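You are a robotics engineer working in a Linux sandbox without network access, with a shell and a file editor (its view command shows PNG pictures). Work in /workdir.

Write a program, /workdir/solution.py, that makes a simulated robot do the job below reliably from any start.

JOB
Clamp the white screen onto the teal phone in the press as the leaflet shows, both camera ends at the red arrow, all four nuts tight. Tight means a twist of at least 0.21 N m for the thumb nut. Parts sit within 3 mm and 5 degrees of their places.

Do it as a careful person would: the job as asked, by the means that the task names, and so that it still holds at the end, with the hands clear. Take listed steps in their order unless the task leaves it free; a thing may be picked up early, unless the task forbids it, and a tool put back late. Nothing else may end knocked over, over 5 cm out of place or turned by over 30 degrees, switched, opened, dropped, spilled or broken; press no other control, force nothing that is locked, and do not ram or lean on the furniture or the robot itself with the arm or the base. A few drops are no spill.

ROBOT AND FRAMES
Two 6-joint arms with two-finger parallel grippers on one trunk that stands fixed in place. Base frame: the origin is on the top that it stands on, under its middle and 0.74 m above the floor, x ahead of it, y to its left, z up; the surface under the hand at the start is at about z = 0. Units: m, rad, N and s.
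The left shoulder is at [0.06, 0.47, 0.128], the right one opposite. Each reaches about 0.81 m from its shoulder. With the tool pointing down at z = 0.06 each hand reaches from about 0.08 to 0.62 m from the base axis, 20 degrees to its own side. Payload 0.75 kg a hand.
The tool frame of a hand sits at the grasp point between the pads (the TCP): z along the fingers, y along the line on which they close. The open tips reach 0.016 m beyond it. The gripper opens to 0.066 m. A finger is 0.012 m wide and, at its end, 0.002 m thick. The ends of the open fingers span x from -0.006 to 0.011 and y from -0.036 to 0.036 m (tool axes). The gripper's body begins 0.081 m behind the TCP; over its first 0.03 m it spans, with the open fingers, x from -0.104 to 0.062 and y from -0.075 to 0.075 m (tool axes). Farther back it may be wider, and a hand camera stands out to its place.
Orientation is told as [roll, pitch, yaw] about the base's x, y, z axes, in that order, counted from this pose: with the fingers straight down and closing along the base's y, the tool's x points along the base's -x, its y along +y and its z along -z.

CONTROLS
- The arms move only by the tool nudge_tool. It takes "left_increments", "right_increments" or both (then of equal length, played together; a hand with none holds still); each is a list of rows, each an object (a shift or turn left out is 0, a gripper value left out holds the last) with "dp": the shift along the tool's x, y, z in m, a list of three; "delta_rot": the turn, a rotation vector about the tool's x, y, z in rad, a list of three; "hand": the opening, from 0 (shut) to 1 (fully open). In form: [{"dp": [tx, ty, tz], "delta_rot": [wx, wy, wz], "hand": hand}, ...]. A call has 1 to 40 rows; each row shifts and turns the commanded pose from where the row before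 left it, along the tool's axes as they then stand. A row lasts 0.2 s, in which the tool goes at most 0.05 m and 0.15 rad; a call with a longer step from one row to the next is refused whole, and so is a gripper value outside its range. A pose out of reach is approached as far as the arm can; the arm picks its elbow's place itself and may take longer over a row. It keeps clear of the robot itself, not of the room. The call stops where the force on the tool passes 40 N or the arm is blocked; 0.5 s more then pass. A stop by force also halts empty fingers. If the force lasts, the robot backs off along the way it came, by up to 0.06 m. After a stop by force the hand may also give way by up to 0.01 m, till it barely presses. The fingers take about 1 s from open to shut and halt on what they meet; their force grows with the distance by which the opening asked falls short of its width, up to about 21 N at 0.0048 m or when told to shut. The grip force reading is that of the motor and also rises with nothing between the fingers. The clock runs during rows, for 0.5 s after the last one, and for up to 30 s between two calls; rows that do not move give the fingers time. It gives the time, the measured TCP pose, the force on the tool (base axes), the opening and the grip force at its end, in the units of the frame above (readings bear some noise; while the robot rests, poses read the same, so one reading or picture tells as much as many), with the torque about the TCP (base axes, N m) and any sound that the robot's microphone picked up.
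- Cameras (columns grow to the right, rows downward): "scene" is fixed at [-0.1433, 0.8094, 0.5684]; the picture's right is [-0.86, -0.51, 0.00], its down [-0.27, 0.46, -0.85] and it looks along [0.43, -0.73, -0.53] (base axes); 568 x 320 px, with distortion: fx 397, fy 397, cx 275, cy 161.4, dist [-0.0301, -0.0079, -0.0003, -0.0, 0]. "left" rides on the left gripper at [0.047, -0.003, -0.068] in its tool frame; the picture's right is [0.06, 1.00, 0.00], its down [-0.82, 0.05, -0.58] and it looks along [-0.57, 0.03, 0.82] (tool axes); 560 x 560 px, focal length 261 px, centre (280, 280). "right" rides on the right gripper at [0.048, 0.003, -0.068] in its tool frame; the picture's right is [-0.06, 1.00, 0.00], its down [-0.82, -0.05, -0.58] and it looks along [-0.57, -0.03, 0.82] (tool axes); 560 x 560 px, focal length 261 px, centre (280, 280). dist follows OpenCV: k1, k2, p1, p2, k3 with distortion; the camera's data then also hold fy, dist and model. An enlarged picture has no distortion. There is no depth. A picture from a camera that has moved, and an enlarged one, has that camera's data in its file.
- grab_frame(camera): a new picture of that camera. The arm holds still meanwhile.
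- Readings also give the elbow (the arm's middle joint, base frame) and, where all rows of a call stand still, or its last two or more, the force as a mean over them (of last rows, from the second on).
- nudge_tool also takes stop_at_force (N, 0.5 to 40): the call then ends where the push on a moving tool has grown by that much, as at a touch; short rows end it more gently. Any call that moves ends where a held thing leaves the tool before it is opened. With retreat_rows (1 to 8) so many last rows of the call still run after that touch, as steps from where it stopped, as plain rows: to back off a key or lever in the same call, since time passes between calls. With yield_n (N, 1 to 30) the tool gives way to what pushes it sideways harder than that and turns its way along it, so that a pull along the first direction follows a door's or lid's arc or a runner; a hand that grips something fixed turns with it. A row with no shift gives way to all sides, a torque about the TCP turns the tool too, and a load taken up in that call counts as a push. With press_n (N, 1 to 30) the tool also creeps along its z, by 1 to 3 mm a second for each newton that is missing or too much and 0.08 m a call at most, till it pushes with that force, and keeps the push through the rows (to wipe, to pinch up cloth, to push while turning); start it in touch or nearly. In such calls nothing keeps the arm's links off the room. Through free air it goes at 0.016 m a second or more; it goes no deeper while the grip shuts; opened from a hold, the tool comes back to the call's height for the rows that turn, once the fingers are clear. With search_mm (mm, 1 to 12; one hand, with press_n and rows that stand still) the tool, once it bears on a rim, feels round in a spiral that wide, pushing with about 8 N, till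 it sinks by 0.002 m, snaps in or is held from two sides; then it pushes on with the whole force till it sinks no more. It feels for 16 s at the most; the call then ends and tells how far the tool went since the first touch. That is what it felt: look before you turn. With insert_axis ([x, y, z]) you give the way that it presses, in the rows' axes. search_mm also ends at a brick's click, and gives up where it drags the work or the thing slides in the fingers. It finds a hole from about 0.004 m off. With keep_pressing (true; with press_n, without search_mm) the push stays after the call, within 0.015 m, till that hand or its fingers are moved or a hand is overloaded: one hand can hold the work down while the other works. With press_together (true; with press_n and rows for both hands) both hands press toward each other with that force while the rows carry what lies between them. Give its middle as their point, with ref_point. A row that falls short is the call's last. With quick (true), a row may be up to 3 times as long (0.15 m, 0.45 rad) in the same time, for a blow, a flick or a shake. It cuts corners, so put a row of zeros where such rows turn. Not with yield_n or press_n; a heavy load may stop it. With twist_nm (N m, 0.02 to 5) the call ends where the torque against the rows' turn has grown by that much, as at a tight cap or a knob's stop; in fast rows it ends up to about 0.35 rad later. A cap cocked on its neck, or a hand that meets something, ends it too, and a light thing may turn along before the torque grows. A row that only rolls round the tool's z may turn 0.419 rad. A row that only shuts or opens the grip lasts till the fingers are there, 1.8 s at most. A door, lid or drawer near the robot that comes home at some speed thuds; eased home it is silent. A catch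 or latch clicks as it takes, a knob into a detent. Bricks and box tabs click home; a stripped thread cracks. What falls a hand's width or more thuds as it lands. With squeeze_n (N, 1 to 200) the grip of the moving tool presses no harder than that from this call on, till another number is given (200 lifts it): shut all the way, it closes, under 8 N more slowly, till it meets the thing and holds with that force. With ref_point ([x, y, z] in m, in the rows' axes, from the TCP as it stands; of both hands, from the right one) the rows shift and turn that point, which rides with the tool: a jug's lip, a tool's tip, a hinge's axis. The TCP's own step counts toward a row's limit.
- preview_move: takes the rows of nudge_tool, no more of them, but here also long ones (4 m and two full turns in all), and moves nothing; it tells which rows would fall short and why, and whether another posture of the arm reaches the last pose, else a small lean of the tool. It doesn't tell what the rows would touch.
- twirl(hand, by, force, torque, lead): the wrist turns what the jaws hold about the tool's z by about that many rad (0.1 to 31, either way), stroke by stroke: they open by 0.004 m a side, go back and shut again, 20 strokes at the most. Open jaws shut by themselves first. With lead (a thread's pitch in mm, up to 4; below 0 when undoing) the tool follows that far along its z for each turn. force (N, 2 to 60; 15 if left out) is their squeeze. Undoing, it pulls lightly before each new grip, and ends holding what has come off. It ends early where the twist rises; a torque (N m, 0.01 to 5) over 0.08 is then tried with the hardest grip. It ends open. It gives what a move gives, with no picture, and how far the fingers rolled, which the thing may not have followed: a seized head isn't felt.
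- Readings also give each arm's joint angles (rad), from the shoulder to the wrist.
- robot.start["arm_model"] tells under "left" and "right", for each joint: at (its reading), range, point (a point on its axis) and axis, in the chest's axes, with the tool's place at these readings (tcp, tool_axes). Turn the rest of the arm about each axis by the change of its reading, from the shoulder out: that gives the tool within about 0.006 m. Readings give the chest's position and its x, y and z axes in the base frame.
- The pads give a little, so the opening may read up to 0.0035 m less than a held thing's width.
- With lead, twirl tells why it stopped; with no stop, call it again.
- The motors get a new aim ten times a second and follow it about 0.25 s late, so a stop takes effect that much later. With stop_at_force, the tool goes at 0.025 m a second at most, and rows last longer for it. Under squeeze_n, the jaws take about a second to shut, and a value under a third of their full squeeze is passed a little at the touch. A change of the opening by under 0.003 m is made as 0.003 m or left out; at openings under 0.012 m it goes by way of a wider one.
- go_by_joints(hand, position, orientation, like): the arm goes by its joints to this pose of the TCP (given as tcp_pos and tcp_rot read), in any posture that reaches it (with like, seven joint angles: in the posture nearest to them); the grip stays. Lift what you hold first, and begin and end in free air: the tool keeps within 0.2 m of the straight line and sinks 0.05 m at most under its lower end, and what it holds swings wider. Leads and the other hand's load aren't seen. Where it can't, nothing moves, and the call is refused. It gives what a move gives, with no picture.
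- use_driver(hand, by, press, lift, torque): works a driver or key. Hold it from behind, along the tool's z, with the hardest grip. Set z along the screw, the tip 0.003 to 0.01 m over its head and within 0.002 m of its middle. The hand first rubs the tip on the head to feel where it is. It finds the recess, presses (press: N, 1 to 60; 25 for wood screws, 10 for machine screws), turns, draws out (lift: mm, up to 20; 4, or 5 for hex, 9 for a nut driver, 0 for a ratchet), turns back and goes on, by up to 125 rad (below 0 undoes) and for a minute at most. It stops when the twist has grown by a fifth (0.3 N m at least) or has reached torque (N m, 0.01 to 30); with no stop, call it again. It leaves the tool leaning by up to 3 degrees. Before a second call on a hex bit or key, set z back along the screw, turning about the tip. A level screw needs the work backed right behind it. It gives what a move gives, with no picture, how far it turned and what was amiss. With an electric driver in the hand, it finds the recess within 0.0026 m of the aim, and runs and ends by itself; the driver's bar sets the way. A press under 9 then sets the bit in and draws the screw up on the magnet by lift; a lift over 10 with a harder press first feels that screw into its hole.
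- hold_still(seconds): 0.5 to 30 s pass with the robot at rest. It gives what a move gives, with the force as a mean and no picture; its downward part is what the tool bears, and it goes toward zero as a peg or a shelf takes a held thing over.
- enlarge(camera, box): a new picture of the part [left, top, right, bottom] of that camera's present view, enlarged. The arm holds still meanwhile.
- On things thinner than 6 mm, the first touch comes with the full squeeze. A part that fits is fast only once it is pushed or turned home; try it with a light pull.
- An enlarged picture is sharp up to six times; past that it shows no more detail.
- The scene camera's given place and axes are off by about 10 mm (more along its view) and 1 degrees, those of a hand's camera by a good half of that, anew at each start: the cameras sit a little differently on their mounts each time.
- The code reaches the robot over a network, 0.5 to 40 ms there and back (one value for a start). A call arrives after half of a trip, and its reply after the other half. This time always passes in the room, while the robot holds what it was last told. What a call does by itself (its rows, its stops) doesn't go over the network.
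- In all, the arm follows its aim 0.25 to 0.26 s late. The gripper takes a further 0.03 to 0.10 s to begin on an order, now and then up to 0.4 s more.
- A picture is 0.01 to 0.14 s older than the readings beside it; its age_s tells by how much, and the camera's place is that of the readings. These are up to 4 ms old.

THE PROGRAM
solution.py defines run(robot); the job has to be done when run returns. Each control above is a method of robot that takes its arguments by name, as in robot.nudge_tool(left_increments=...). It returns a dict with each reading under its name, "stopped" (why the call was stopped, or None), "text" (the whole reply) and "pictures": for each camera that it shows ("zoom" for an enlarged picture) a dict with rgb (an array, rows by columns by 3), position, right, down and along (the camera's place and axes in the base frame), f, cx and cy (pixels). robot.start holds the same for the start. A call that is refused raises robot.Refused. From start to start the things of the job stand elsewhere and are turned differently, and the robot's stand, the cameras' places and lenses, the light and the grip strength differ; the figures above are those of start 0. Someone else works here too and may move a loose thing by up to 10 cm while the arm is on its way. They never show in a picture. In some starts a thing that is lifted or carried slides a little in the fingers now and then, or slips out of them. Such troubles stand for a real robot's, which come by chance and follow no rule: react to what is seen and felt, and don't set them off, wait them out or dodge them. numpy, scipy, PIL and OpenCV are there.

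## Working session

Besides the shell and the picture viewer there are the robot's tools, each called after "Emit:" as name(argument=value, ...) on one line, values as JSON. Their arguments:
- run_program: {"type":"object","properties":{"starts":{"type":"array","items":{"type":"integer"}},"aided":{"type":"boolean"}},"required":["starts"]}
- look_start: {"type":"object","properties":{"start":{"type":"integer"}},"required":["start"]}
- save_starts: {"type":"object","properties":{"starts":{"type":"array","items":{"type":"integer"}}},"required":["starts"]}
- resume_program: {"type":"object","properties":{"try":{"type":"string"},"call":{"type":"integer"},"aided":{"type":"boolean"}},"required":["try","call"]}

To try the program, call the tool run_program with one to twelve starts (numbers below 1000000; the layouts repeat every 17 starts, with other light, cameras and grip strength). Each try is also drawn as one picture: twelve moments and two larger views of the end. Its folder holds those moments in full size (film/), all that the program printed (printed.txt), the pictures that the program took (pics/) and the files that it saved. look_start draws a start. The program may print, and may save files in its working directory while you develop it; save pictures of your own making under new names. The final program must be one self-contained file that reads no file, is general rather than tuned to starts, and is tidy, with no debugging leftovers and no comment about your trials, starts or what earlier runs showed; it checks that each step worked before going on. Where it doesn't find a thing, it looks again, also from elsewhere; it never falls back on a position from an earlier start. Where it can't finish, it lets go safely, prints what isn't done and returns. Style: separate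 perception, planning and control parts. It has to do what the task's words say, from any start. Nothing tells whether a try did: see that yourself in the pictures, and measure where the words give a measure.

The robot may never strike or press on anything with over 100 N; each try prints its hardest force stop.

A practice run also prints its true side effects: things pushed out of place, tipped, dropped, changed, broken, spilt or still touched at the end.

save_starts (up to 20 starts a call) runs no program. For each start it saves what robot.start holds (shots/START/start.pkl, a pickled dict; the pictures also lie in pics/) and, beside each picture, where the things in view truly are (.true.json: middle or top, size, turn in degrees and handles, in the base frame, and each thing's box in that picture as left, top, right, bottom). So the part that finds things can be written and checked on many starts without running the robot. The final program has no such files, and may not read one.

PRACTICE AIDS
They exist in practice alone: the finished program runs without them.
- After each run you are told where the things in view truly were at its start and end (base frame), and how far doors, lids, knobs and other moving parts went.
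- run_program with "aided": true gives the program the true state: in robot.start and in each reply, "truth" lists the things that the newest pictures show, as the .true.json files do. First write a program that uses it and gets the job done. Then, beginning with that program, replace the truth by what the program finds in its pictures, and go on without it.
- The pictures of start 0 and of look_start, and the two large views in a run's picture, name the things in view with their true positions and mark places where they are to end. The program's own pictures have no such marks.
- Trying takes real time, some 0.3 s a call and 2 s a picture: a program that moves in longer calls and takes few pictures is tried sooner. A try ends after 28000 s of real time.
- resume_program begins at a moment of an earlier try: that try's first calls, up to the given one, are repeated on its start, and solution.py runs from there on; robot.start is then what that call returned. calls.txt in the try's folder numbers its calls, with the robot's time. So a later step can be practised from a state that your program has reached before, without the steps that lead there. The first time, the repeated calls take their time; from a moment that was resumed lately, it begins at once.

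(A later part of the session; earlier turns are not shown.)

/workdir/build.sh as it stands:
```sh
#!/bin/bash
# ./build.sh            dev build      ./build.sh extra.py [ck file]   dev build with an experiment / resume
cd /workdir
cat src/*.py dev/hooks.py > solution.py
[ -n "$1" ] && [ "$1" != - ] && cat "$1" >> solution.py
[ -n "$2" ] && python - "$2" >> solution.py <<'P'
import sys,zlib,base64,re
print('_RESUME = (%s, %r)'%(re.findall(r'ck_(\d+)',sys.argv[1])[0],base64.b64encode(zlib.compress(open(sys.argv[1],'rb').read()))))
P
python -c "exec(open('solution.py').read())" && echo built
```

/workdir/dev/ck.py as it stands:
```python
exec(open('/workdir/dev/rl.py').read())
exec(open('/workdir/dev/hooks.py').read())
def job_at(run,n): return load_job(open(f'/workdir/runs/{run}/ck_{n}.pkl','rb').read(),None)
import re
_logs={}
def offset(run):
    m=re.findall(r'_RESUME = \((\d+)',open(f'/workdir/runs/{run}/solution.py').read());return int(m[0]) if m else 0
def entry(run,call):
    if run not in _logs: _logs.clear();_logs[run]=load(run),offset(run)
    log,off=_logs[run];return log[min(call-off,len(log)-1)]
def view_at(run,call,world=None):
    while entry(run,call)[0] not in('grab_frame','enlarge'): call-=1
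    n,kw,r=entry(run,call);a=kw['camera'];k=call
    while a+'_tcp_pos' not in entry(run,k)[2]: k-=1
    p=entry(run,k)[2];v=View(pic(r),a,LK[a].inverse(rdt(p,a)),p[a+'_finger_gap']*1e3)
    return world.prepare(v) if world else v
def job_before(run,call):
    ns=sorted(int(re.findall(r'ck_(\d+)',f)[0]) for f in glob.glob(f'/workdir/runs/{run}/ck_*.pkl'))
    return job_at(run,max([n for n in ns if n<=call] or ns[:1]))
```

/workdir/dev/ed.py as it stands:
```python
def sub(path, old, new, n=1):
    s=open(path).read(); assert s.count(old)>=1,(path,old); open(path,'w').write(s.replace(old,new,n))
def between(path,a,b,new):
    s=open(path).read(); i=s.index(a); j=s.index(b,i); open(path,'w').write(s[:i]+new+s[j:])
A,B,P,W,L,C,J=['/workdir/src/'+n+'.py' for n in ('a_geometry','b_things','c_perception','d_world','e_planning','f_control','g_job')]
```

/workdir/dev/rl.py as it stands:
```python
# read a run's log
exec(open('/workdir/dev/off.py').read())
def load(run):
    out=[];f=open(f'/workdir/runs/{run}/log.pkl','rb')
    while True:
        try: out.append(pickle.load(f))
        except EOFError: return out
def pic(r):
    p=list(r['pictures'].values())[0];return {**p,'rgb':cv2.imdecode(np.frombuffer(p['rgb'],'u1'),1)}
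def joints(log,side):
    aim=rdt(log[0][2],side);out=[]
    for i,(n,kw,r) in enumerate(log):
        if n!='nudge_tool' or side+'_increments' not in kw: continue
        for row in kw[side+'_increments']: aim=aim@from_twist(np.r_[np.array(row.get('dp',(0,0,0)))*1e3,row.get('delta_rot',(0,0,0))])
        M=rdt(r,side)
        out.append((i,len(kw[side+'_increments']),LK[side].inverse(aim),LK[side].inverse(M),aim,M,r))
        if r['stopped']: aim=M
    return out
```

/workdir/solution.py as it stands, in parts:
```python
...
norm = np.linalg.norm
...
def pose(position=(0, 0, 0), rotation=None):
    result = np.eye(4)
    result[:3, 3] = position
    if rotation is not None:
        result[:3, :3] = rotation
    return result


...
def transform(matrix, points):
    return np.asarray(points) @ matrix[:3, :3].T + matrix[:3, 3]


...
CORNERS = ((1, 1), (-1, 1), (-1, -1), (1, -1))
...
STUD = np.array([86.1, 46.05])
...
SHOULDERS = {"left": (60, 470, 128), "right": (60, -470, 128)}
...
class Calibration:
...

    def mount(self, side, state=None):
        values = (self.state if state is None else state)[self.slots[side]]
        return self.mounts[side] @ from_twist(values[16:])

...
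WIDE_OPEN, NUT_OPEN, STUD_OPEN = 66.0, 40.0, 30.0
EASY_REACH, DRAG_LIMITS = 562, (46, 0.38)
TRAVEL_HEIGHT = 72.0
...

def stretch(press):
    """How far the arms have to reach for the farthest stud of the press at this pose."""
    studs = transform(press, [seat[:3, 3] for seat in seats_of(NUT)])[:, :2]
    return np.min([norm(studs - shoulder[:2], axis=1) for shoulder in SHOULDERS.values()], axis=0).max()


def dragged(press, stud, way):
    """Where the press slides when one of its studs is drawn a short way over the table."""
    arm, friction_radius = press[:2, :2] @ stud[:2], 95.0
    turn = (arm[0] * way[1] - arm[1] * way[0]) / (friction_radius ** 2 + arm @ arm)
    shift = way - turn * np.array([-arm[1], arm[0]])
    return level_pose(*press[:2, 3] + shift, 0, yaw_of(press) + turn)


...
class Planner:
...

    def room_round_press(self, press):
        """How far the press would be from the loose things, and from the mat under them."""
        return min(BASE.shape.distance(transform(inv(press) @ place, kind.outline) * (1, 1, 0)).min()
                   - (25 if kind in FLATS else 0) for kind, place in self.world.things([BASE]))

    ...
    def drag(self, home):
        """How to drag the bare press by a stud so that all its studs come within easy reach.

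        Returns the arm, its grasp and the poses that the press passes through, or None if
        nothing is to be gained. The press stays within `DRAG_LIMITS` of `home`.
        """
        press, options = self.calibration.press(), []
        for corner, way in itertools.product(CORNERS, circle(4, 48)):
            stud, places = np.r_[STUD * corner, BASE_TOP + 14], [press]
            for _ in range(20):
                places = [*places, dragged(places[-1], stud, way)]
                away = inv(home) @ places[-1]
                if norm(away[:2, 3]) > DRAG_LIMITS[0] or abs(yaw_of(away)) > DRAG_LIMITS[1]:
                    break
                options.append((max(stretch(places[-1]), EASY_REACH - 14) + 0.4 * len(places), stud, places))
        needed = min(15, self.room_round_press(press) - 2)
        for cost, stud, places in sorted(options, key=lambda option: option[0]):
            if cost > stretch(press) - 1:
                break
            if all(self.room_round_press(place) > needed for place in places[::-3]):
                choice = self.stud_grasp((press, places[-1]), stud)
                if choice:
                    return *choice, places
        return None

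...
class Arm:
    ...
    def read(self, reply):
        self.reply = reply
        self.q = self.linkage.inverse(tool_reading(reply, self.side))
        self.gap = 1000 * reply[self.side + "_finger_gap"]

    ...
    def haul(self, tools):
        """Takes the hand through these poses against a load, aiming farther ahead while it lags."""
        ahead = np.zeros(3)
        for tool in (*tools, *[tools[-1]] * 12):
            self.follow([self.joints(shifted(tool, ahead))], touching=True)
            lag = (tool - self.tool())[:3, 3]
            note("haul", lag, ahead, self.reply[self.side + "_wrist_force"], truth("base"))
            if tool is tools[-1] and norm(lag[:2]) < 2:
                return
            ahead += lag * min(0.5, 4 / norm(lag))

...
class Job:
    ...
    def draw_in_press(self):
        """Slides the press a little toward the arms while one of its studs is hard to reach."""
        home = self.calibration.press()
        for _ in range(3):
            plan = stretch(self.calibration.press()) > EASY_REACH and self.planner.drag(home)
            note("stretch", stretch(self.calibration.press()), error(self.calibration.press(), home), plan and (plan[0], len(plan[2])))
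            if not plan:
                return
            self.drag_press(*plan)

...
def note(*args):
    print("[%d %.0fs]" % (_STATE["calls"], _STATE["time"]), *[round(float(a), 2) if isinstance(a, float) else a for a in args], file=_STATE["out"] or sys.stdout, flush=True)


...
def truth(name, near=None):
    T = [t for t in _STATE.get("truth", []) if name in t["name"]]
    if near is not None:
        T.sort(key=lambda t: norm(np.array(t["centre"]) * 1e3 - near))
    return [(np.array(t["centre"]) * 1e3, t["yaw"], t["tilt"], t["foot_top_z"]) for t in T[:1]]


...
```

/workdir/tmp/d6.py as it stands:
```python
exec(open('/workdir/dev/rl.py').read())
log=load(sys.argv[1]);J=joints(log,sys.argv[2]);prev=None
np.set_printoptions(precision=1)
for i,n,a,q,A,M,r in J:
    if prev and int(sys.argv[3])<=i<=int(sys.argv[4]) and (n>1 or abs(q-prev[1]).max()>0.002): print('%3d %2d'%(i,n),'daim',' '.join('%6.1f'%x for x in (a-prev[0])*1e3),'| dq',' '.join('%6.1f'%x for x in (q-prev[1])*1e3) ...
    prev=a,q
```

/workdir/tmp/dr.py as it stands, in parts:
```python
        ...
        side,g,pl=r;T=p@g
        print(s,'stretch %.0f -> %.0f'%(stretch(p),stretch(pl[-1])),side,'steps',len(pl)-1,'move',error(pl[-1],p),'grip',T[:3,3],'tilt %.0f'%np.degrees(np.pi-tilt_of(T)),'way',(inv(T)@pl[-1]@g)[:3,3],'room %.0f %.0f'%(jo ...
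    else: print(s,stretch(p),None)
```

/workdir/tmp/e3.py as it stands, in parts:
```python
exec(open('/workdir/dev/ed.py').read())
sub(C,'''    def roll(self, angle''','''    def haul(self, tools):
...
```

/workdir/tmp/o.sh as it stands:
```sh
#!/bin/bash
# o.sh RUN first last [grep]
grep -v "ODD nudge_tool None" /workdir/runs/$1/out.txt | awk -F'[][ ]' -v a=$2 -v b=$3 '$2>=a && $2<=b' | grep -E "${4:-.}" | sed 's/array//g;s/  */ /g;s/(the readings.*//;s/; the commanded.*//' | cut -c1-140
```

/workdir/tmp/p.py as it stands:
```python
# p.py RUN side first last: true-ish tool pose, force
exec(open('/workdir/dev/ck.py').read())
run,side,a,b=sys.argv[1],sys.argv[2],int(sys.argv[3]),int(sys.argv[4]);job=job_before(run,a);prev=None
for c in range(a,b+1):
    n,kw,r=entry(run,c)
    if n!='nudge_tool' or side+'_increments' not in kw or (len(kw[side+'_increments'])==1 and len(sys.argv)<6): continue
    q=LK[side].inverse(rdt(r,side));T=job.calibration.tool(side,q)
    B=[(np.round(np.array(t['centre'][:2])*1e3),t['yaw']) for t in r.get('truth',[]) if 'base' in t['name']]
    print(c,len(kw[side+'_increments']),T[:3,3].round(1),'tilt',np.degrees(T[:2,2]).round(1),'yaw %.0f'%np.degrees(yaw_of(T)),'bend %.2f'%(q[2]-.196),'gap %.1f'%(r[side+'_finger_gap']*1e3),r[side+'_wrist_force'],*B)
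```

```bash
cd /workdir && tmp/o.sh 026_start16 0 999
```

```text
[60 0s] stretch 609.06 [0. 0. 0. 0. 0. 0.] ('left', 14)
[63 106s] press [-0.04 -0.03 0.07 0.08 -0.04 0.03]
[66 110s] haul [-3.33 0.44 5.15] [0. 0. 0.] [28.0, -23.9, -4.0] [(([398., 0., 28.]), -2.0, 0, [0.0, 0.056])]
[67 111s] haul [-4.92 -4.09 5.09] [-1.66 0.22 2.57] [29.0, -21.6, -6.5] [(([397., 3., 28.]), 0.0, 0, [0.0, 0.056])]
[68 112s] haul [-6.95 -6.59 4.84] [-4.07 -1.78 5.06] [26.5, -14.8, -8.7] [(([395., 4., 28.]), 1.0, 0, [0.0, 0.056])]
[69 113s] haul [-9.18 -8.96 4.39] [-6.66 -4.24 6.87] [32.8, -16.8, -8.4] [(([394., 5., 28.]), 2.0, 0, [0.0, 0.056])]
[70 114s] haul [-10.59 -11.14 4.33] [-9.37 -6.88 8.16] [33.2, -15.0, -7.2] [(([393., 6., 28.]), 3.0, 0, [0.0, 0.056])]
[71 115s] haul [-10.5 -13.12 4. ] [-12.02 -9.67 9.25] [32.4, -11.3, -9.6] [(([390., 7., 28.]), 4.0, 0, [0.0, 0.056])]
[72 116s] haul [-12.77 -12.99 3.92] [-14.45 -12.71 10.17] [35.4, -8.8, -8.7] [(([389., 7., 28.]), 4.0, 0, [0.0, 0.056])]
[73 117s] haul [-10.09 -11.39 2.43] [-17.2 -15.5 11.01] [31.3, -5.6, -7.9] [(([383., 5., 28.]), 5.0, 0, [0.0, 0.056])]
[74 118s] haul [-7.94 -7.85 1.11] [-19.82 -18.46 11.64] [32.4, -6.5, -7.3] [(([377., 3., 28.]), 6.0, 0, [0.0, 0.056])]
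[75 119s] haul [-6.94 -5.41 0.46] [-22.65 -21.25 12.04] [32.2, -7.0, -8.2] [(([372., 1., 28.]), 6.0, 0, [0.0, 0.056])]
[76 120s] haul [-3.22 -2.81 -0.72] [-25.8 -23.71 12.25] [31.2, -5.8, -5.6] [(([365., -2., 28.]), 7.0, 0, [0.0, 0.056])]
[77 121s] haul [-1.41 -0.9 -1.06] [-27.41 -25.11 11.89] [31.2, -6.2, -6.8] [(([360., -4., 28.]), 8.0, 0, [0.0, 0.056])]
[78 122s] haul [-1.22 0.54 -1.35] [-28.11 -25.56 11.36] [31.1, -4.1, -6.7] [(([357., -6., 28.]), 8.0, 0, [0.0, 0.056])]
[84 129s] check press [2.36 2.06 0. 0. 0. 1.04] [(([357., -6., 28.]), 8.0, 0, [0.0, 0.056])]
[84 129s] stretch 574.87 [-41.32 -5.07 0. 0. 0. 10.43] ('right', 3)
[88 140s] press [ 0.03 -0.28 -0.07 -0.1 0.01 -0.02]
[91 144s] haul [-2.51 3.3 3.61] [0. 0. 0.] [4.1, 1.0, -7.8] [(([357., -6., 28.]), 8.0, 0, [0.0, 0.056])]
[92 145s] haul [-4.27 4.2 1.38] [-1.25 1.65 1.81] [0.5, -12.5, -12.2] [(([356., -5., 28.]), 8.0, 0, [0.0, 0.056])]
[93 146s] haul [-3.75 3.14 0.73] [-3.39 3.75 2.5 ] [5.1, -6.6, -7.5] [(([356., -5., 28.]), 8.0, 0, [0.0, 0.056])]
[94 147s] haul [-2.84 2.14 -0.09] [-5.26 5.32 2.86] [0.7, -13.5, -8.8] [(([355., -4., 28.]), 7.0, 0, [0.0, 0.056])]
[95 148s] haul [-2.4 1. -0.61] [-6.69 6.39 2.82] [5.3, -6.3, -10.2] [(([355., -4., 28.]), 7.0, 0, [0.0, 0.056])]
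[96 149s] haul [-1.73 0.59 -1.01] [-7.89 6.89 2.51] [6.2, -4.6, -8.0] [(([355., -3., 28.]), 7.0, 0, [0.0, 0.056])]
[102 156s] check press [3.12 1.03 0. 0. 0. 0.61] [(([355., -3., 28.]), 7.0, 0, [0.0, 0.056])]
[102 156s] stretch 573.51 [-42.29 -2.37 0. 0. 0. 8.74] ('left', 2)
[106 166s] press [-0.25 -0.03 0.33 -0.03 0.07 -0.08]
[109 171s] haul [ 0.14 -4.11 4.78] [0. 0. 0.] [-4.8, 7.5, 3.2] [(([355., -3., 28.]), 7.0, 0, [0.0, 0.056])]
[110 172s] haul [ 0.13 -4.02 4.82] [ 0.07 -2.06 2.39] [-16.2, 20.2, -4.2] [(([355., -3., 28.]), 7.0, 0, [0.0, 0.056])]
[111 172s] haul [-0.83 -2.71 4.17] [ 0.14 -4.06 4.8 ] [-18.7, 24.9, -9.6] [(([355., -4., 28.]), 6.0, 0, [0.0, 0.056])]
[112 174s] haul [-1.99 -1.09 2.13] [-0.28 -5.42 6.89] [-5.7, 12.8, -14.4] [(([356., -5., 28.]), 6.0, 0, [0.0, 0.056])]
[113 174s] haul [-1.78 -0.68 1.01] [-1.28 -5.96 7.95] [-5.9, 12.5, -14.3] [(([356., -5., 28.]), 5.0, 0, [0.0, 0.056])]
[119 181s] check press [ 3.01 1.06 0. 0. 0. -0.68] [(([356., -5., 28.]), 5.0, 0, [0.0, 0.056])]
[122 183s] [ 0.06 -0.25 0.16 -0.04 -0.02 0.01] [356.33 -10.66] 4.59 [(([356., -5., 28.]), 5.0, 0, [0.0, 0.056])]
[125 188s] [ 0.37 0.42 0.06 -0.02 -0.02 -0.03] [356.62 -10.5 ] 4.55 [(([356., -5., 28.]), 5.0, 0, [0.0, 0.056])]
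[128 193s] [-0.3 -0.06 -0.06 0.05 -0.01 -0.07] [356.5 -10.56] 4.52 [(([356., -5., 28.]), 5.0, 0, [0.0, 0.056])]
[128 193s] end; real 70 s, cpu 5 s
```

```bash
cd /workdir && cat > tmp/e4.py <<'E'
exec(open('/workdir/dev/ed.py').read())
between(L,'def stretch(press):','def dragged(','')
sub(L,'''    def room_round_press(self''','''    def stretch(self, press):
        """How far the arms have to reach for the farthest stud of the press at this pose."""
        studs = transform(press, np.c_[STUD * CORNERS, np.zeros(4)])
        return np.min([norm((studs - self.calibration.shoulder(side))[:, :2], axis=1)
                       for side in SHOULDERS], axis=0).max()

    def room_round_press(self''')
sub(L,'''                options.append((max(stretch(places[-1]), EASY_REACH - 14) + 0.4 * len(places), stud, places))
''','''                cost = max(self.stretch(places[-1]), EASY_REACH - 16) + 0.3 * len(places)
                options.append((cost, stud, places))
''')
sub(L,'cost > stretch(press) - 1','cost > self.stretch(press) - 2')
sub(L,'562, (46, 0.38)','562, (47, 0.38)')
sub(P,'''    def mount(self, side, state=None):''','''    def shoulder(self, side):
        return self.linkages[side].shoulder + self.state[self.slots[side]][10:13]

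    def mount(self, side, state=None):''')
sub(J,'plan = stretch(self','plan = self.planner.stretch(self')
sub(J,'note("stretch", stretch(','note("stretch", self.planner.stretch(')
sub(C,'''            note("haul", lag, ahead, self.reply[self.side + "_wrist_force"], truth("base"))
''','')
E
python tmp/e4.py && sed -i 's/(stretch(p),stretch(pl/(job.planner.stretch(p),job.planner.stretch(pl/; s/s,stretch(p)/s,job.planner.stretch(p)/' tmp/dr.py && python tmp/dr.py && ./build.sh && python -m pyflakes solution.py 2>/dev/null | head; df -h . | tail -1; du -sh runs; free -m
```

```text
4 stretch 589 -> 545 right steps 11 move [-6.39 36.05  0.    0.    0.    8.4 ] grip [ 440.35 -154.1    40.63] tilt 0 way [-5.67 44.04  0.  ] room 20 25 0.6s 15
12 stretch 606 -> 544 left steps 14 move [-30.34 -27.66   0.     0.     0.   -13.1 ] grip [364.92 -35.45  40.91] tilt 12 way [ -4.14 -55.8    0.88] room 11 46 0.7s 15
13 stretch 592 -> 560 right steps 9 move [-21.96  27.65   0.     0.     0.    -2.42] grip [ 497.47 -115.99   40.82] tilt 6 way [ 6.22 35.41 -0.65] room 38 17 0.5s 15
16 stretch 603 -> 568 left steps 13 move [-45.48 -11.43   0.     0.     0.     7.73] grip [485.68  43.65  40.89] tilt 18 way [ -1.77 -52.11   0.57] room 20 35 0.5s 15
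7 stretch 569 -> 546 right steps 5 move [-8.87 13.29  0.    0.    0.    4.15] grip [383.84 -84.41  40.63] tilt 0 way [-3.44 19.91  0.  ] room 19 29 0.6s 15
14 stretch 567 -> 547 left steps 8 move [-16.1   -3.41   0.     0.     0.     9.46] grip [308.64  12.31  40.63] tilt 0 way [  4.6  -31.26   0.  ] room 10 8 1.3s 15
built
/dev/vda        252G  3.6G   78G   5% /
2.1G	runs
               total        used        free      shared  buff/cache   available
Mem:            3984         406        3431          13         374        3578
Swap:              0           0           0
```

Emit:
run_program(starts=[16,12,4,13,0], aided=true)

```text
start 16: the program ran to its end; ended at 2191 s after 1541 calls; force stops 1, the hardest at 40 N; side effects: none; picture: runs/027_start16/film.png
truly, at the start (base frame, m): press base middle [0.398, 0.0, 0.028], turned -2.0 degrees; silicone pad middle [0.252, 0.345, 0.013], turned -98.0 degrees; teal phone body middle [0.273, 0.494, 0.014], turned -98.0 degrees; screen bezel middle [0.339, 0.333, 0.012], turned -98.0 degrees; white touch screen middle [0.36, 0.481, 0.012], turned -98.0 degrees; yellow cushion middle [0.426, 0.32, 0.014], turned -98.0 degrees; corner block middle [0.336, 0.103, 0.012], turned -42.0 degrees; spacer sleeve middle [0.132, -0.268, 0.011], turned 81.0 degrees; corner block middle [0.337, -0.228, 0.012], turned 103.0 degrees; spacer sleeve middle [0.219, 0.207, 0.011], turned 8.0 degrees; corner block middle [0.274, 0.156, 0.012], turned 2.0 degrees; spacer sleeve middle [0.335, -0.145, 0.011], turned 178.0 degrees; corner block middle [0.169, 0.025, 0.012], turned -87.0 degrees; spacer sleeve middle [0.107, -0.126, 0.011], turned -142.0 degrees; pressure plate middle [0.441, -0.25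, 0.02], turned -87.0 degrees; thumb nut middle [0.187, 0.088, 0.008], turned 163.0 degrees
truly, at the end (base frame, m): press base middle [0.354, -0.005, 0.028], turned 4.0 degrees; pressure plate middle [0.355, -0.005, 0.059], turned -176.0 degrees; thumb nut middle [0.265, 0.035, 0.057], turned 172.0 degrees; thumb nut middle [0.271, -0.056, 0.057], turned 96.0 degrees; thumb nut middle [0.443, -0.045, 0.057], turned -11.0 degrees; thumb nut middle [0.437, 0.047, 0.057], turned 53.0 degrees; phone parts rest middle [0.346, 0.407, 0.006], turned -98.0 degrees
<run_path>.Trouble: no thumb nut is to be seen

start 12: the program ran to its end; ended at 822 s after 609 calls; force stops 2, the hardest at 40 N; side effects: none; picture: runs/027_start12/film.png
truly, at the start (base frame, m): press base middle [0.382, 0.061, 0.028], turned -72.0 degrees; silicone pad middle [0.292, 0.272, 0.013], turned -88.0 degrees; teal phone body middle [0.285, 0.421, 0.014], turned -88.0 degrees; screen bezel middle [0.38, 0.275, 0.012], turned -88.0 degrees; white touch screen middle [0.373, 0.425, 0.012], turned -88.0 degrees; yellow cushion middle [0.467, 0.279, 0.014], turned -88.0 degrees; corner block middle [0.22, 0.046, 0.012], turned -27.0 degrees; spacer sleeve middle [0.186, 0.105, 0.011], turned -67.0 degrees; corner block middle [0.017, -0.145, 0.012], turned 145.0 degrees; spacer sleeve middle [0.372, -0.396, 0.011], turned 176.0 degrees; corner block middle [0.205, -0.143, 0.012], turned -39.0 degrees; spacer sleeve middle [0.139, 0.057, 0.011], turned -91.0 degrees; corner block middle [0.277, -0.372, 0.012], turned -20.0 degrees; spacer sleeve middle [0.359, -0.333, 0.011], turned 37.0 degrees; pressure plate middle [0.461, -0.223, 0.02], turned -94.0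 degrees; thumb nut middle [0.227, -0.038, 0.008], turned 73.0 degrees
truly, at the end (base frame, m): press base middle [0.35, 0.042, 0.028], turned -91.0 degrees; silicone pad middle [0.35, 0.042, 0.02], turned -91.0 degrees; teal phone body middle [0.35, 0.043, 0.025], turned -91.0 degrees; screen bezel middle [0.35, 0.042, 0.029], turned -91.0 degrees; white touch screen middle [0.35, 0.043, 0.031], turned -91.0 degrees; yellow cushion middle [0.35, 0.044, 0.037], turned -91.0 degrees; corner block middle [0.376, 0.1, 0.024], turned -1.0 degrees; spacer sleeve middle [0.305, 0.129, 0.029], turned -68.0 degrees; spacer sleeve middle [0.395, -0.044, 0.029], turned -122.0 degrees; corner block middle [0.375, -0.016, 0.024], turned -91.0 degrees; spacer sleeve middle [0.397, 0.127, 0.029], turned 177.0 degrees; corner block middle [0.323, -0.016, 0.024], turned 179.0 degrees; spacer sleeve middle [0.303, -0.043, 0.029], turned 67.0 degrees; pressure plate middle [0.338, 0.037, 0.076], turned -92.0 degrees; thumb nut middle [0.227, -0.038, 0.008], turned 73.0 degrees; thumb nut middle [0.228, -0.092, 0.008], turned 70.0 degrees
<run_path>.Trouble: no arm can bring a pressure plate to its seat

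start 4: the program ran to its end; ended at 1604 s after 1275 calls; force stops 0; side effects: none; picture: runs/027_start4/film.png
truly, at the start (base frame, m): press base middle [0.392, -0.068, 0.028], turned -90.0 degrees; silicone pad middle [0.246, 0.187, 0.013], turned -72.0 degrees; teal phone body middle [0.199, 0.329, 0.014], turned -72.0 degrees; screen bezel middle [0.33, 0.214, 0.012], turned -72.0 degrees; white touch screen middle [0.282, 0.357, 0.012], turned -72.0 degrees; yellow cushion middle [0.413, 0.242, 0.014], turned -72.0 degrees; corner block middle [0.324, -0.223, 0.012], turned -76.0 degrees; spacer sleeve middle [0.255, -0.037, 0.011], turned 167.0 degrees; corner block middle [0.274, -0.14, 0.012], turned 147.0 degrees; spacer sleeve middle [0.274, 0.053, 0.011], turned -44.0 degrees; corner block middle [0.367, -0.315, 0.012], turned -164.0 degrees; spacer sleeve middle [0.445, -0.428, 0.011], turned 164.0 degrees; corner block middle [0.273, -0.206, 0.012], turned -7.0 degrees; spacer sleeve middle [0.38, -0.248, 0.011], turned -65.0 degrees; pressure plate middle [0.47, -0.29, 0.02], turned -90.0 degrees; thumb nut middle [0.283, -0.091, 0.008], turned 99.0 degrees
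truly, at the end (base frame, m): press base middle [0.388, -0.035, 0.028], turned -82.0 degrees; pressure plate middle [0.389, -0.036, 0.059], turned -82.0 degrees; thumb nut middle [0.355, -0.127, 0.057], turned 101.0 degrees; thumb nut middle [0.446, -0.114, 0.057], turned -112.0 degrees; thumb nut middle [0.33, 0.043, 0.057], turned 65.0 degrees; thumb nut middle [0.421, 0.056, 0.057], turned 163.0 degrees; phone parts rest middle [0.302, 0.284, 0.006], turned -72.0 degrees

start 13: the program ran to its end; ended at 1848 s after 1333 calls; force stops 2, the hardest at 40 N; side effects: none; picture: runs/027_start13/film.png
truly, at the start (base frame, m): press base middle [0.443, -0.035, 0.028], turned 95.0 degrees; silicone pad middle [0.23, 0.192, 0.013], turned -87.0 degrees; teal phone body middle [0.222, 0.342, 0.014], turned -87.0 degrees; screen bezel middle [0.318, 0.197, 0.012], turned -87.0 degrees; white touch screen middle [0.31, 0.346, 0.012], turned -87.0 degrees; yellow cushion middle [0.406, 0.202, 0.014], turned -87.0 degrees; corner block middle [0.296, 0.014, 0.012], turned -141.0 degrees; spacer sleeve middle [0.079, -0.332, 0.011], turned -27.0 degrees; corner block middle [0.222, 0.075, 0.012], turned -87.0 degrees; spacer sleeve middle [0.117, -0.249, 0.011], turned 74.0 degrees; corner block middle [0.236, -0.205, 0.012], turned -82.0 degrees; spacer sleeve middle [0.175, -0.118, 0.011], turned 139.0 degrees; corner block middle [0.26, -0.097, 0.012], turned -41.0 degrees; spacer sleeve middle [0.277, -0.15, 0.011], turned 1.0 degrees; pressure plate middle [0.448, -0.282, 0.02], turned -92.0 degrees; thumb nut middle [0.331, -0.117, 0.008], turned -94.0 degrees
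truly, at the end (base frame, m): press base middle [0.41, -0.046, 0.028], turned 112.0 degrees; spacer sleeve middle [0.335, 0.016, 0.029], turned -170.0 degrees; corner block middle [0.365, -0.001, 0.024], turned 112.0 degrees; spacer sleeve middle [0.4, -0.143, 0.029], turned -14.0 degrees; pressure plate middle [0.412, -0.046, 0.059], turned -68.0 degrees; thumb nut middle [0.348, 0.031, 0.057], turned 37.0 degrees; thumb nut middle [0.4, -0.143, 0.057], turned -54.0 degrees; thumb nut middle [0.347, 0.005, 0.059], turned 70.0 degrees; thumb nut middle [0.485, -0.109, 0.057], turned 30.0 degrees; phone parts rest middle [0.31, 0.271, 0.006], turned -87.0 degrees
<run_path>.Trouble: no thumb nut is to be seen

start 0: the program ran to its end; ended at 1581 s after 1028 calls; force stops 2, the hardest at 40 N; side effects: none; picture: runs/027_start0/film.png
truly, at the start (base frame, m): press base middle [0.401, 0.031, 0.028], turned -96.0 degrees; silicone pad middle [0.24, 0.275, 0.013], turned -96.0 degrees; teal phone body middle [0.257, 0.424, 0.014], turned -96.0 degrees; screen bezel middle [0.328, 0.266, 0.012], turned -96.0 degrees; white touch screen middle [0.344, 0.415, 0.012], turned -96.0 degrees; yellow cushion middle [0.415, 0.256, 0.014], turned -96.0 degrees; corner block middle [0.221, 0.083, 0.012], turned -145.0 degrees; spacer sleeve middle [0.272, 0.035, 0.011], turned -32.0 degrees; corner block middle [0.426, -0.139, 0.012], turned 0.0 degrees; spacer sleeve middle [0.383, -0.117, 0.011], turned 126.0 degrees; corner block middle [0.192, -0.291, 0.012], turned 167.0 degrees; spacer sleeve middle [0.474, -0.109, 0.011], turned 94.0 degrees; corner block middle [0.301, -0.121, 0.012], turned -76.0 degrees; spacer sleeve middle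 [0.273, -0.19, 0.011], turned -159.0 degrees; pressure plate middle [0.512, -0.318, 0.02], turned 25.0 degrees; thumb nut middle [0.192, -0.071, 0.008], turned 17.0 degrees
truly, at the end (base frame, m): press base middle [0.401, 0.031, 0.028], turned -96.0 degrees; silicone pad middle [0.402, 0.03, 0.02], turned -96.0 degrees; teal phone body middle [0.402, 0.031, 0.025], turned -96.0 degrees; screen bezel middle [0.402, 0.031, 0.029], turned -96.0 degrees; white touch screen middle [0.402, 0.03, 0.031], turned -96.0 degrees; yellow cushion middle [0.401, 0.031, 0.036], turned -96.0 degrees; corner block middle [0.383, 0.092, 0.024], turned 83.0 degrees; spacer sleeve middle [0.364, 0.121, 0.029], turned -13.0 degrees; corner block middle [0.433, 0.086, 0.024], turned -6.0 degrees; spacer sleeve middle [0.438, -0.06, 0.029], turned 151.0 degrees; spacer sleeve middle [0.456, 0.112, 0.029], turned 61.0 degrees; spacer sleeve middle [0.346, -0.05, 0.029], turned -163.0 degrees; pressure plate middle [0.388, 0.022, 0.076], turned 84.0 degrees; thumb nut middle [0.343, -0.179, 0.008], turned 97.0 degrees; phone parts rest middle [0.332, 0.341, 0.006], turned -96.0 degrees
<run_path>.Trouble: no pressure plate is to be seen
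```

```bash
cd /workdir; for s in 16 12 4 13 0; do echo == $s; tmp/o.sh 027_start$s 0 9999 "TROUBLE|stretch|TWIST|PUSH|DONE|end;|SLID|check press|started" | cut -c1-125 | grep -vE "check press \[ ?-?0\.[0-9]* -?0\.[0-9]* 0. 0. 0. -?0\.[0-4]"; done
```

```text
== 16
[60 96s] stretch 609.37 [0. 0. 0. 0. 0. 0.] ('left', 14)
[84 137s] check press [1.61 1.9 0. 0. 0. 0.89] [(([356., -6., 28.]), 8.0, 0, [0.0, 0.056])]
[84 137s] stretch 573.34 [-42.04 -5.23 0. 0. 0. 10.29] ('right', 3)
[110 172s] check press [2.4 1.23 0. 0. 0. 0.11] [(([354., -3., 28.]), 6.0, 0, [0.0, 0.056])]
[110 172s] stretch 570.91 [-43.73 -2.35 0. 0. 0. 8.1 ] ('left', 2)
[130 201s] check press [ 2.14 -0.9 0. 0. 0. 0.13] [(([354., -5., 28.]), 5.0, 0, [0.0, 0.056])]
[361 506s] hold [0.01 0.01 6.26 0.05 0.07 0.1 ] gap 57.2 SLID
[587 774s] hold [ -0.72 -0.06 -6.39 0.1 0.62 -11.76] gap 23.8 SLID
[587 774s] started 5.38 [(([264., 35., 62.]), -9.0, 0, [0.055, 0.07])]
[670 883s] TWIST 0.35
[675 889s] check press [ 0.86 0.31 0. 0. 0. -0.5 ] [(([354., -4., 28.]), 5.0, 0, [0.0, 0.056])]
[708 933s] started 5.58 [(([264., 35., 57.]), 172.0, 0, [0.049, 0.064])]
[804 1050s] TWIST 0.36
[809 1059s] check press [ 1.31 0.55 0. 0. 0. -0.04] [(([354., -4., 28.]), 5.0, 0, [0.0, 0.056])]
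[832 1088s] TROUBLE a pose is out of the right arm's reach
[860 1129s] TROUBLE stopped in row 3 (right hand): the force on the tool passed its limit at 40 N 
[891 1174s] TROUBLE a pose is out of the right arm's reach
[910 1205s] TROUBLE stopped in row 6 (right hand): the held thing left the tool
[943 1243s] hold [ 0.74 -0.04 2.1 0.03 1.05 0.47] gap 25.1 SLID
[943 1243s] started 5.77 [(([265., 35., 57.]), 172.0, 0, [0.049, 0.064])]
[1060 1378s] TWIST 0.41
[1065 1384s] check press [-0.45 -0.34 0. 0. 0. -0.85] [(([354., -5., 28.]), 4.0, 0, [0.0, 0.056])]
[1124 1477s] started 2.94 [(([265., 35., 57.]), 172.0, 0, [0.049, 0.064])]
[1132 1486s] TROUBLE the nut is not to be seen on its stud
[1145 1506s] TROUBLE a nut is missing from its stud
[1256 1724s] TROUBLE no thumb nut is to be seen
[1351 1875s] TROUBLE no thumb nut is to be seen
[1446 2040s] TROUBLE no thumb nut is to be seen
[1541 2190s] TROUBLE no thumb nut is to be seen
[1541 2190s] end; real 2237 s, cpu 202 s
== 12
[63 102s] stretch 608.44 [0. 0. 0. 0. 0. 0.] ('left', 15)
[88 144s] check press [ 1.43 1.97 0. 0. 0. -0.22] [(([373., 54., 28.]), -78.0, 0, [0.0, 0.056])]
[88 144s] stretch 588.37 [-8.84 -7.5 0. 0. 0. -5.15] ('left', 11)
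[110 169s] check press [-0.05 5.15 0. 0. 0. -3.48] [(([350., 43., 28.]), -91.0, 0, [0.0, 0.056])]
[110 169s] stretch 543.69 [-31.79 -18.46 0. 0. 0. -18.48] False
[270 380s] PUSH [366.09 -0.2 36.77] 15.27
[290 413s] hold [-1.3 0.49 -1.69 0.06 -0.23 0.02] gap 57.8 SLID
[381 504s] hold [-2.5 0.1 0.99 -0.04 -0.16 -0.18] gap 56.1 SLID
[384 507s] hold [ 0.45 0.01 3.6 0.27 -0.69 0.07] gap 56.1 SLID
[541 695s] hold [-1.72 -0.09 -1.23 0.18 -0.48 -0.08] gap 19.7 SLID
[549 702s] TROUBLE stopped in row 2 (right hand): the force on the tool passed its limit at 40 N 
[601 808s] TROUBLE no arm can bring a pressure plate to its seat
[603 812s] TROUBLE no arm can bring a pressure plate to its seat
[605 816s] TROUBLE no arm can bring a pressure plate to its seat
[607 819s] TROUBLE no arm can bring a pressure plate to its seat
[609 822s] TROUBLE no arm can bring a pressure plate to its seat
[609 822s] end; real 693 s, cpu 97 s
== 4
[60 96s] stretch 587.26 [0. 0. 0. 0. 0. 0.] ('right', 11)
[85 142s] check press [ 4.86 -1.61 0. 0. 0. 1.84] [(([388., -35., 28.]), -82.0, 0, [0.0, 0.056])]
[85 142s] stretch 547.24 [-4.33 32.66 0. 0. 0. 8.2 ] False
[224 317s] hold [-2.58 0.01 0.71 -0.58 0.23 -0.36] gap 57.3 SLID
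[348 453s] hold [-4.18 0.1 2.08 -0.35 0.34 0.58] gap 55.9 SLID
[411 527s] hold [-2.35 0.07 -2.34 -0.02 -0.56 -0. ] gap 15.9 SLID
[560 699s] started 5.64 [(([ 355., -127., 62.]), -52.0, 0, [0.055, 0.07])]
[670 833s] TWIST 0.4
[709 893s] started 5.26 [(([ 446., -114., 62.]), 91.0, 0, [0.055, 0.07])]
[796 1009s] TWIST 0.41
[852 1089s] started 5.7 [(([ 355., -127., 57.]), 102.0, 0, [0.049, 0.064])]
[978 1231s] TWIST 0.41
[1034 1313s] hold [-0.44 0. 3.62 0.31 -0.04 -1.15] gap 25.0 SLID
[1034 1313s] started 5.27 [(([ 446., -114., 57.]), -110.0, 0, [0.049, 0.064])]
[1130 1439s] TWIST 0.44
[1160 1474s] TWIST 0.45
[1188 1506s] TWIST 0.42
[1217 1540s] TWIST 0.37
[1269 1594s] TWIST 0.47
[1275 1604s] DONE
[1275 1604s] end; real 2415 s, cpu 109 s
== 13
[57 89s] stretch 594.46 [0. 0. 0. 0. 0. 0.] ('left', 14)
[93 141s] check press [-2.47 -0.98 0. 0. 0. 2.06] [(([413., -43., 28.]), 112.0, 0, [0.0, 0.056])]
[93 141s] stretch 559.02 [-30.19 -8.4 0. 0. 0. 17. ] False
[284 396s] PUSH [442.7 -79.33 37.09] 15.59
[614 793s] started 5.86 [(([ 331., -117., 8.]), -94.0, 0, [0.0, 0.015])]
[707 910s] TWIST 0.43
[741 954s] started 6.36 [(([ 331., -117., 8.]), -94.0, 0, [0.0, 0.015])]
[926 1152s] TWIST 0.11
[948 1173s] TWIST 0.41
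[953 1181s] check press [-0.41 -1.08 0. 0. 0. -1.08] [(([412., -44., 28.]), 111.0, 0, [0.0, 0.056])]
[971 1205s] TROUBLE stopped in row 3 (right hand): the force on the tool passed its limit at 40 N 
[1009 1253s] TROUBLE the thumb nut is not as it should be in the fingers
[1018 1273s] check press [-1.27 0.66 0. 0. 0. 1.32] [(([410., -46., 28.]), 112.0, 0, [0.0, 0.056])]
[1024 1281s] TROUBLE a nut is missing from its stud
[1138 1510s] TROUBLE no thumb nut is to be seen
[1233 1681s] TROUBLE no thumb nut is to be seen
[1333 1848s] TROUBLE no thumb nut is to be seen
[1333 1848s] end; real 1902 s, cpu 167 s
== 0
[57 88s] stretch 556.69 [0. 0. 0. 0. 0. 0.] False
[538 666s] TROUBLE stopped in row 2 (right hand): the force on the tool passed its limit at 40 N 
[650 901s] TROUBLE no pressure plate is to be seen
[743 1053s] TROUBLE no pressure plate is to be seen
[838 1234s] TROUBLE no pressure plate is to be seen
[933 1399s] TROUBLE no pressure plate is to be seen
[1028 1581s] TROUBLE no pressure plate is to be seen
[1028 1581s] end; real 1243 s, cpu 253 s
```

```bash
cd /workdir && tmp/o.sh 027_start12 520 603; python tmp/p.py 027_start12 right 541 556 | cut -c1-170; echo; tmp/o.sh 027_start0 510 560;  python tmp/p.py 027_start0 right 528 545 | cut -c1-170
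```

```text
[520 667s] down [-0.4 -0.25 0.58 0.07 0.09 -0.02]
[525 672s] RESULT sleeve sup 0.94 col 1.00 seen 0.80 [-0.63 0.51 2.09 -0.2 -0.18 -0. ]
[525 672s] checkpoint
[525 672s] PLAN pressure plate right cost 0.51 tilt 12 seat [349.04 43.47]
[529 682s] press [ 0.01 0.03 -0.2 -0.04 -0.02 -0.01]
[537 691s] take pressure plate at [ 461.17 -221.78 0.49] err [ 0.51 0.73 -0.66 0.08 0.09 0.07]
[541 695s] hold [-1.72 -0.09 -1.23 0.18 -0.48 -0.08] gap 19.7 SLID
[544 699s] hold [-0.59 0.05 0.11 0.05 -0.13 0.01] gap 19.7 
[546 699s] hold [-0.06 -0.01 0.03 -0.01 0.02 0.02] gap 19.7 
[546 699s] ready [ 0.76 1.73 21.22 -1.63 -0.3 -0.3 ] room 13.75
[549 702s] ODD nudge_tool stopped in row 2 (right hand): the force on the tool passed its limit at 40 N 
[549 702s] TROUBLE stopped in row 2 (right hand): the force on the tool passed its limit at 40 N 
[551 705s] ODD nudge_tool stopped in row 3 (right hand): the force on the tool passed its limit at 40 N 
[601 808s] TROUBLE no arm can bring a pressure plate to its seat
[603 812s] TROUBLE no arm can bring a pressure plate to its seat
542 11 [349.5  44.8  91.2] tilt [0.2 9.7] yaw -91 bend 0.53 gap 19.7 [-14.3, -25.6, -10.9] (array([350.,  43.]), -91.0)
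547 2 [350.   44.   75.2] tilt [-1.  10.3] yaw -91 bend 0.59 gap 19.7 [19.2, 33.8, -4.2] (array([350.,  43.]), -91.0)
548 3 [348.1  44.   78.9] tilt [-0.9 10.1] yaw -91 bend 0.58 gap 19.7 [8.7, 16.9, -18.9] (array([350.,  43.]), -91.0)
549 5 [348.4  43.8  78.6] tilt [-0.9 10.1] yaw -91 bend 0.58 gap 19.7 [-7.6, -12.1, -6.6] (array([350.,  43.]), -91.0)
550 6 [347.2  43.1 114.8] tilt [-1.6  8.5] yaw -91 bend 0.37 gap 19.7 [-16.4, -26.7, -13.1] (array([350.,  42.]), -91.0)
551 22 [338.   38.2  90.2] tilt [-2.8  5.8] yaw -92 bend 0.46 gap 19.7 [-15.5, -25.5, -9.7] (array([350.,  42.]), -91.0)
552 2 [339.2  39.   92.1] tilt [-2.7  6.2] yaw -92 bend 0.45 gap 27.7 [-11.0, -19.4, -6.2] (array([350.,  42.]), -91.0)
553 5 [340.4  41.  127. ] tilt [-2.9  6.1] yaw -92 bend 0.16 gap 27.7 [-10.2, -17.5, -3.2] (array([350.,  42.]), -91.0)
554 20 [ 309.8 -494.6  215.5] tilt [-0.6  3. ] yaw 177 bend 1.78 gap 27.7 [10.7, -0.2, 6.4] (array([350.,  42.]), -91.0)

[510 628s] down [-0.14 -0.48 -3.41 0.29 0.2 -0.48]
[515 632s] RESULT sleeve sup 0.97 col 1.00 seen 0.81 [-0.34 1.12 2.12 -0.02 -0.09 -0. ]
[515 632s] checkpoint
[515 632s] PLAN pressure plate right cost 0.71 tilt 18 seat [399.57 33.11]
[519 641s] press [ 0.01 0.01 -0.02 -0. -0.01 -0. ]
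[527 652s] take pressure plate at [ 512.74 -316.31 -0.46] err [ 0.47 1.28 0.52 -0.04 0.12 0.43]
[531 656s] hold [-1.74 -0.11 0.07 -0.07 -0.9 -0.35] gap 19.8 
[534 663s] hold [-1.37 -0.14 0.19 -0.75 -3.3 0.33] gap 19.8 
[536 664s] hold [-0.13 -0.04 0.05 -0.07 0.05 0.04] gap 19.8 
[536 664s] ready [ 0.91 -0.48 4.66 0.13 1.36 0.07] room 15.95
[537 666s] above [-0.68 -0.11 6.58 -0.73 0.39 -0.09]
[538 666s] ODD nudge_tool stopped in row 2 (right hand): the force on the tool passed its limit at 40 N 
[538 666s] TROUBLE stopped in row 2 (right hand): the force on the tool passed its limit at 40 N 
[540 669s] ODD nudge_tool stopped in row 3 (right hand): the force on the tool passed its limit at 40 N 
528 2 [ 512.3 -315.9   32.8] tilt [16.   7.5] yaw -155 bend 1.58 gap 19.8 [-0.9, -1.0, 7.8] (array([401.,  31.]), -96.0)
529 7 [ 510.1 -315.6   91.8] tilt [14.5  7.2] yaw -155 bend 1.49 gap 19.8 [1.1, 0.1, -15.2] (array([401.,  31.]), -96.0)
532 29 [400.   32.5  77.1] tilt [ 0.9 13.6] yaw -96 bend 0.57 gap 19.9 [18.3, 20.6, 1.6] (array([401.,  31.]), -96.0)
537 6 [398.4  32.8  79.1] tilt [ 1.8 12.7] yaw -96 bend 0.56 gap 19.8 [10.6, 15.1, -15.0] (array([401.,  31.]), -96.0)
538 2 [398.5  32.6  77.9] tilt [ 2.2 13.2] yaw -96 bend 0.59 gap 19.8 [-14.7, -17.3, -9.8] (array([401.,  31.]), -96.0)
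539 6 [397.7  30.9 116.5] tilt [ 1.6 11.7] yaw -96 bend 0.39 gap 19.8 [-18.5, -24.8, -12.8] (array([401.,  31.]), -96.0)
540 22 [386.9  24.3  90.6] tilt [-0.4  8.6] yaw -96 bend 0.48 gap 19.9 [-11.3, -14.2, -6.2] (array([401.,  31.]), -96.0)
541 2 [388.7  25.4  98.3] tilt [-0.1  9.2] yaw -96 bend 0.46 gap 27.8 [-16.2, -18.9, -5.0] (array([401.,  31.]), -96.0)
542 4 [389.7  26.7 126.6] tilt [-0.1  9.3] yaw -96 bend 0.27 gap 27.8 [-16.3, -20.1, -5.6] (array([401.,  31.]), -96.0)
543 19 [ 310.8 -498.8  216.8] tilt [-0.7 -2. ] yaw 176 bend 1.77 gap 27.8 [9.2, -0.4, 5.3] (array([401.,  31.]), -96.0)
```

```bash
cd /workdir && python tmp/d6.py 027_start0 right 516 543 | cut -c1-220; grep -E "^\[53[0-9] " runs/027_start0/out.txt | cut -c1-250; python - <<'E'
exec(open('/workdir/dev/ck.py').read())
print(entry('027_start0',532)[2]['text'])
E
```

```text
517 18 daim 1010.6 1164.6 -1180.6  205.2 -233.1 -557.0 | dq 1021.3 1148.3 -1182.2  186.7 -224.7 -540.7 | lead   1.4  -1.2   7.2  -3.0  -9.4  -4.3 | [ 0.1  0.4 -1.5] [-14.9, -18.9, -3.7]
518  1 daim    0.0    0.0    0.0    0.0    0.0    0.0 | dq    0.1    1.3   -2.7   -0.1    1.4    0.4 | lead   1.3  -2.4   9.8  -2.9 -10.8  -4.7 | [ 0.   0.2 -1.6] [-14.7, -19.3, -3.9]
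520 12 daim -628.3 -556.4  885.7 -107.1 -411.2  423.6 | dq -630.2 -533.6  893.0  -86.9 -410.6  400.2 | lead   3.2 -25.3   2.6 -23.1 -11.3  18.7 | [ 2.1 -1.7 11.3] [14.1, 4.0, 0.8]
523  5 daim   12.4   89.7   52.2  -10.2 -117.7    3.5 | dq    9.3   56.8   48.9  -10.1 -117.6    8.9 | lead   6.4   8.0   5.1 -23.3 -11.0  13.6 | [-0.2 -0.5 -5.1] [3.0, -0.8, 5.0]
526  2 daim    0.0    0.0    0.0    0.0    0.0    0.0 | dq    0.4    3.2   -0.7   -0.4    1.5   -0.2 | lead   6.0   4.7   5.2 -23.5 -11.9  15.3 | [ 0.2 -0.6 -3.5] [0.3, -0.9, 4.2]
527  7 daim   -1.1   55.3   44.1   10.0  -99.7  -18.7 | dq    1.7   52.9   39.4    7.9  -95.0  -17.7 | lead   3.3   7.1   9.9 -21.3 -16.6  14.3 | [-0.8 -1.7 -5.7] [3.2, -0.6, 4.8]
528  2 daim    0.0    0.0    0.0    0.0    0.0    0.0 | dq   -1.1   -0.3    3.9    0.9   -4.6   -1.1 | lead   4.4   7.3   6.0 -22.2 -12.0  15.4 | [-0.5 -1.1 -4.9] [-0.9, -1.0, 7.8]
529  7 daim    3.3 -142.0 -116.9  -13.3  214.8   19.3 | dq    1.0  -82.7  -98.0   -9.5  206.5   19.2 | lead   6.7 -52.0 -13.0 -26.1  -3.7  15.4 | [ 5.3  0.6 29.1] [1.1, 0.1, -15.2]
530  1 daim    0.0    0.0    0.0    0.0    0.0    0.0 | dq   -0.2   -0.4   -2.7    0.3    2.3   -1.1 | lead   6.9 -51.6 -10.2 -26.4  -6.0  16.6 | [ 4.9  0.5 28.1] [0.3, 0.2, -15.1]
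532 29 daim  620.2  559.8 -857.7   97.4  408.6 -421.4 | dq  624.7  561.2 -915.5   76.7  439.0 -397.6 | lead   2.4 -52.9  47.6  -5.7 -36.4  -7.2 | [-0.3 -0.4 16.9] [18.3, 20.6, 1.6]
537  6 daim   10.6  -28.4  -38.2  -33.3   34.0   25.8 | dq   10.7   -2.3   -4.1  -26.0    6.8   15.3 | lead   2.3 -79.0  13.4 -13.1  -9.2   3.3 | [ 1.6  0.1 43.1] [10.6, 15.1, -15.0]
538  2 daim   -7.3    2.3   43.4    8.4  -33.5  -15.2 | dq   -0.0  -13.5   30.7   -0.2  -27.9   -5.1 | lead  -5.0 -63.2  26.2  -4.5 -14.7  -6.9 | [ 3.1 -2.6 29.6] [-14.7, -17.3, -9.8]
539  6 daim    5.2  106.1 -248.9   -2.2  211.8   32.5 | dq    1.7   37.6 -203.7  -10.0  193.2   28.4 | lead  -1.5   5.3 -19.0   3.3   3.8  -2.8 | [1.6 1.6 3.2] [-18.5, -24.8, -12.8]
540 22 daim  149.0 -1330.9 1884.3   -6.9 -616.4   88.4 | dq    9.6   -5.3   89.7   -4.3  -19.3    3.0 | lead 137.9 -1320.3 1775.6   0.7 -593.3  82.6 | [-230.7 -264.4   15.7] [-11.3, -14.2, -6.2]
541  2 daim -137.9 1320.3 -1775.6   -0.7  593.3  -82.6 | dq   -2.2   -1.0  -22.5    2.5   11.2    0.4 | lead   2.2   1.0  22.5  -2.5 -11.2  -0.4 | [-1.8 -1.1 -7.7] [-16.2, -18.9, -5.0]
542  4 daim    0.1   61.1 -213.1   -0.5  157.4   18.9 | dq   -0.3   50.2 -190.9    0.6  139.8   17.0 | lead   2.6  11.9   0.4  -3.6   6.4   1.5 | [-1.5 -0.6 -7.4] [-16.3, -20.1, -5.6]
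543 19 daim -1024.0 -1286.8 1495.5 -159.5 -102.0  499.4 | dq -1050.2 -1254.4 1499.8 -129.8 -106.1  464.4 | lead  28.8 -20.5  -4.0 -33.3  10.5  36.5 | [-3.1  0.9  6.2] [9.2, -0.4, 5.3]
[531 656s] hold [-1.74 -0.11  0.07 -0.07 -0.9  -0.35] gap 19.8 
[534 663s] hold [-1.37 -0.14  0.19 -0.75 -3.3   0.33] gap 19.8 
[536 664s] hold [-0.13 -0.04  0.05 -0.07  0.05  0.04] gap 19.8 
[536 664s] ready [ 0.91 -0.48  4.66  0.13  1.36  0.07] room 15.95
[537 666s] above [-0.68 -0.11  6.58 -0.73  0.39 -0.09]
[538 666s] ODD nudge_tool stopped in row 2 (right hand): the force on the tool passed its limit at 40 N (the readings are from after the stop); the commanded pose is now the measured one []
[538 666s] TROUBLE stopped in row 2 (right hand): the force on the tool passed its limit at 40 N (the readings are from after the stop); the commanded pose is now the measured one
time: 662.2
left_tcp_pos: [0.3048, 0.4941, 0.2186]
left_tcp_rot: [-0.021, 0.004, 0.092]
left_wrist_force: [3.0, 0.1, 0.9]
left_ft_torque: [-0.02, -0.03, 0.0]
left_finger_gap: 0.025
left_gripper_force: 0.0
left_joint angles: [-0.115, -0.37, 0.0, 1.977, 0.021, 1.539, -0.024]
left_elbow: [0.0071, 0.4641, 0.429]
right_tcp_pos: [0.4014, 0.0288, 0.0808]
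right_tcp_rot: [0.063, -0.272, 1.435]
right_wrist_force: [18.3, 20.6, 1.6]
right_ft_torque: [-0.35, 0.41, 0.11]
right_finger_gap: 0.0199
right_gripper_force: 20.9
right_joint angles: [0.908, 0.843, 0.0, 0.763, 0.195, 1.335, -0.564]
right_elbow: [0.222, -0.2619, 0.283]
right joints allow a turn about the tool's z of: [3.491, -2.443]
chest position: [-0.0001, 0.0001, 0.128]
chest axes: [[1.0, 0.0, 0.0], [0.0, 1.0, 0.0], [0.0, 0.0, 1.0]]
```

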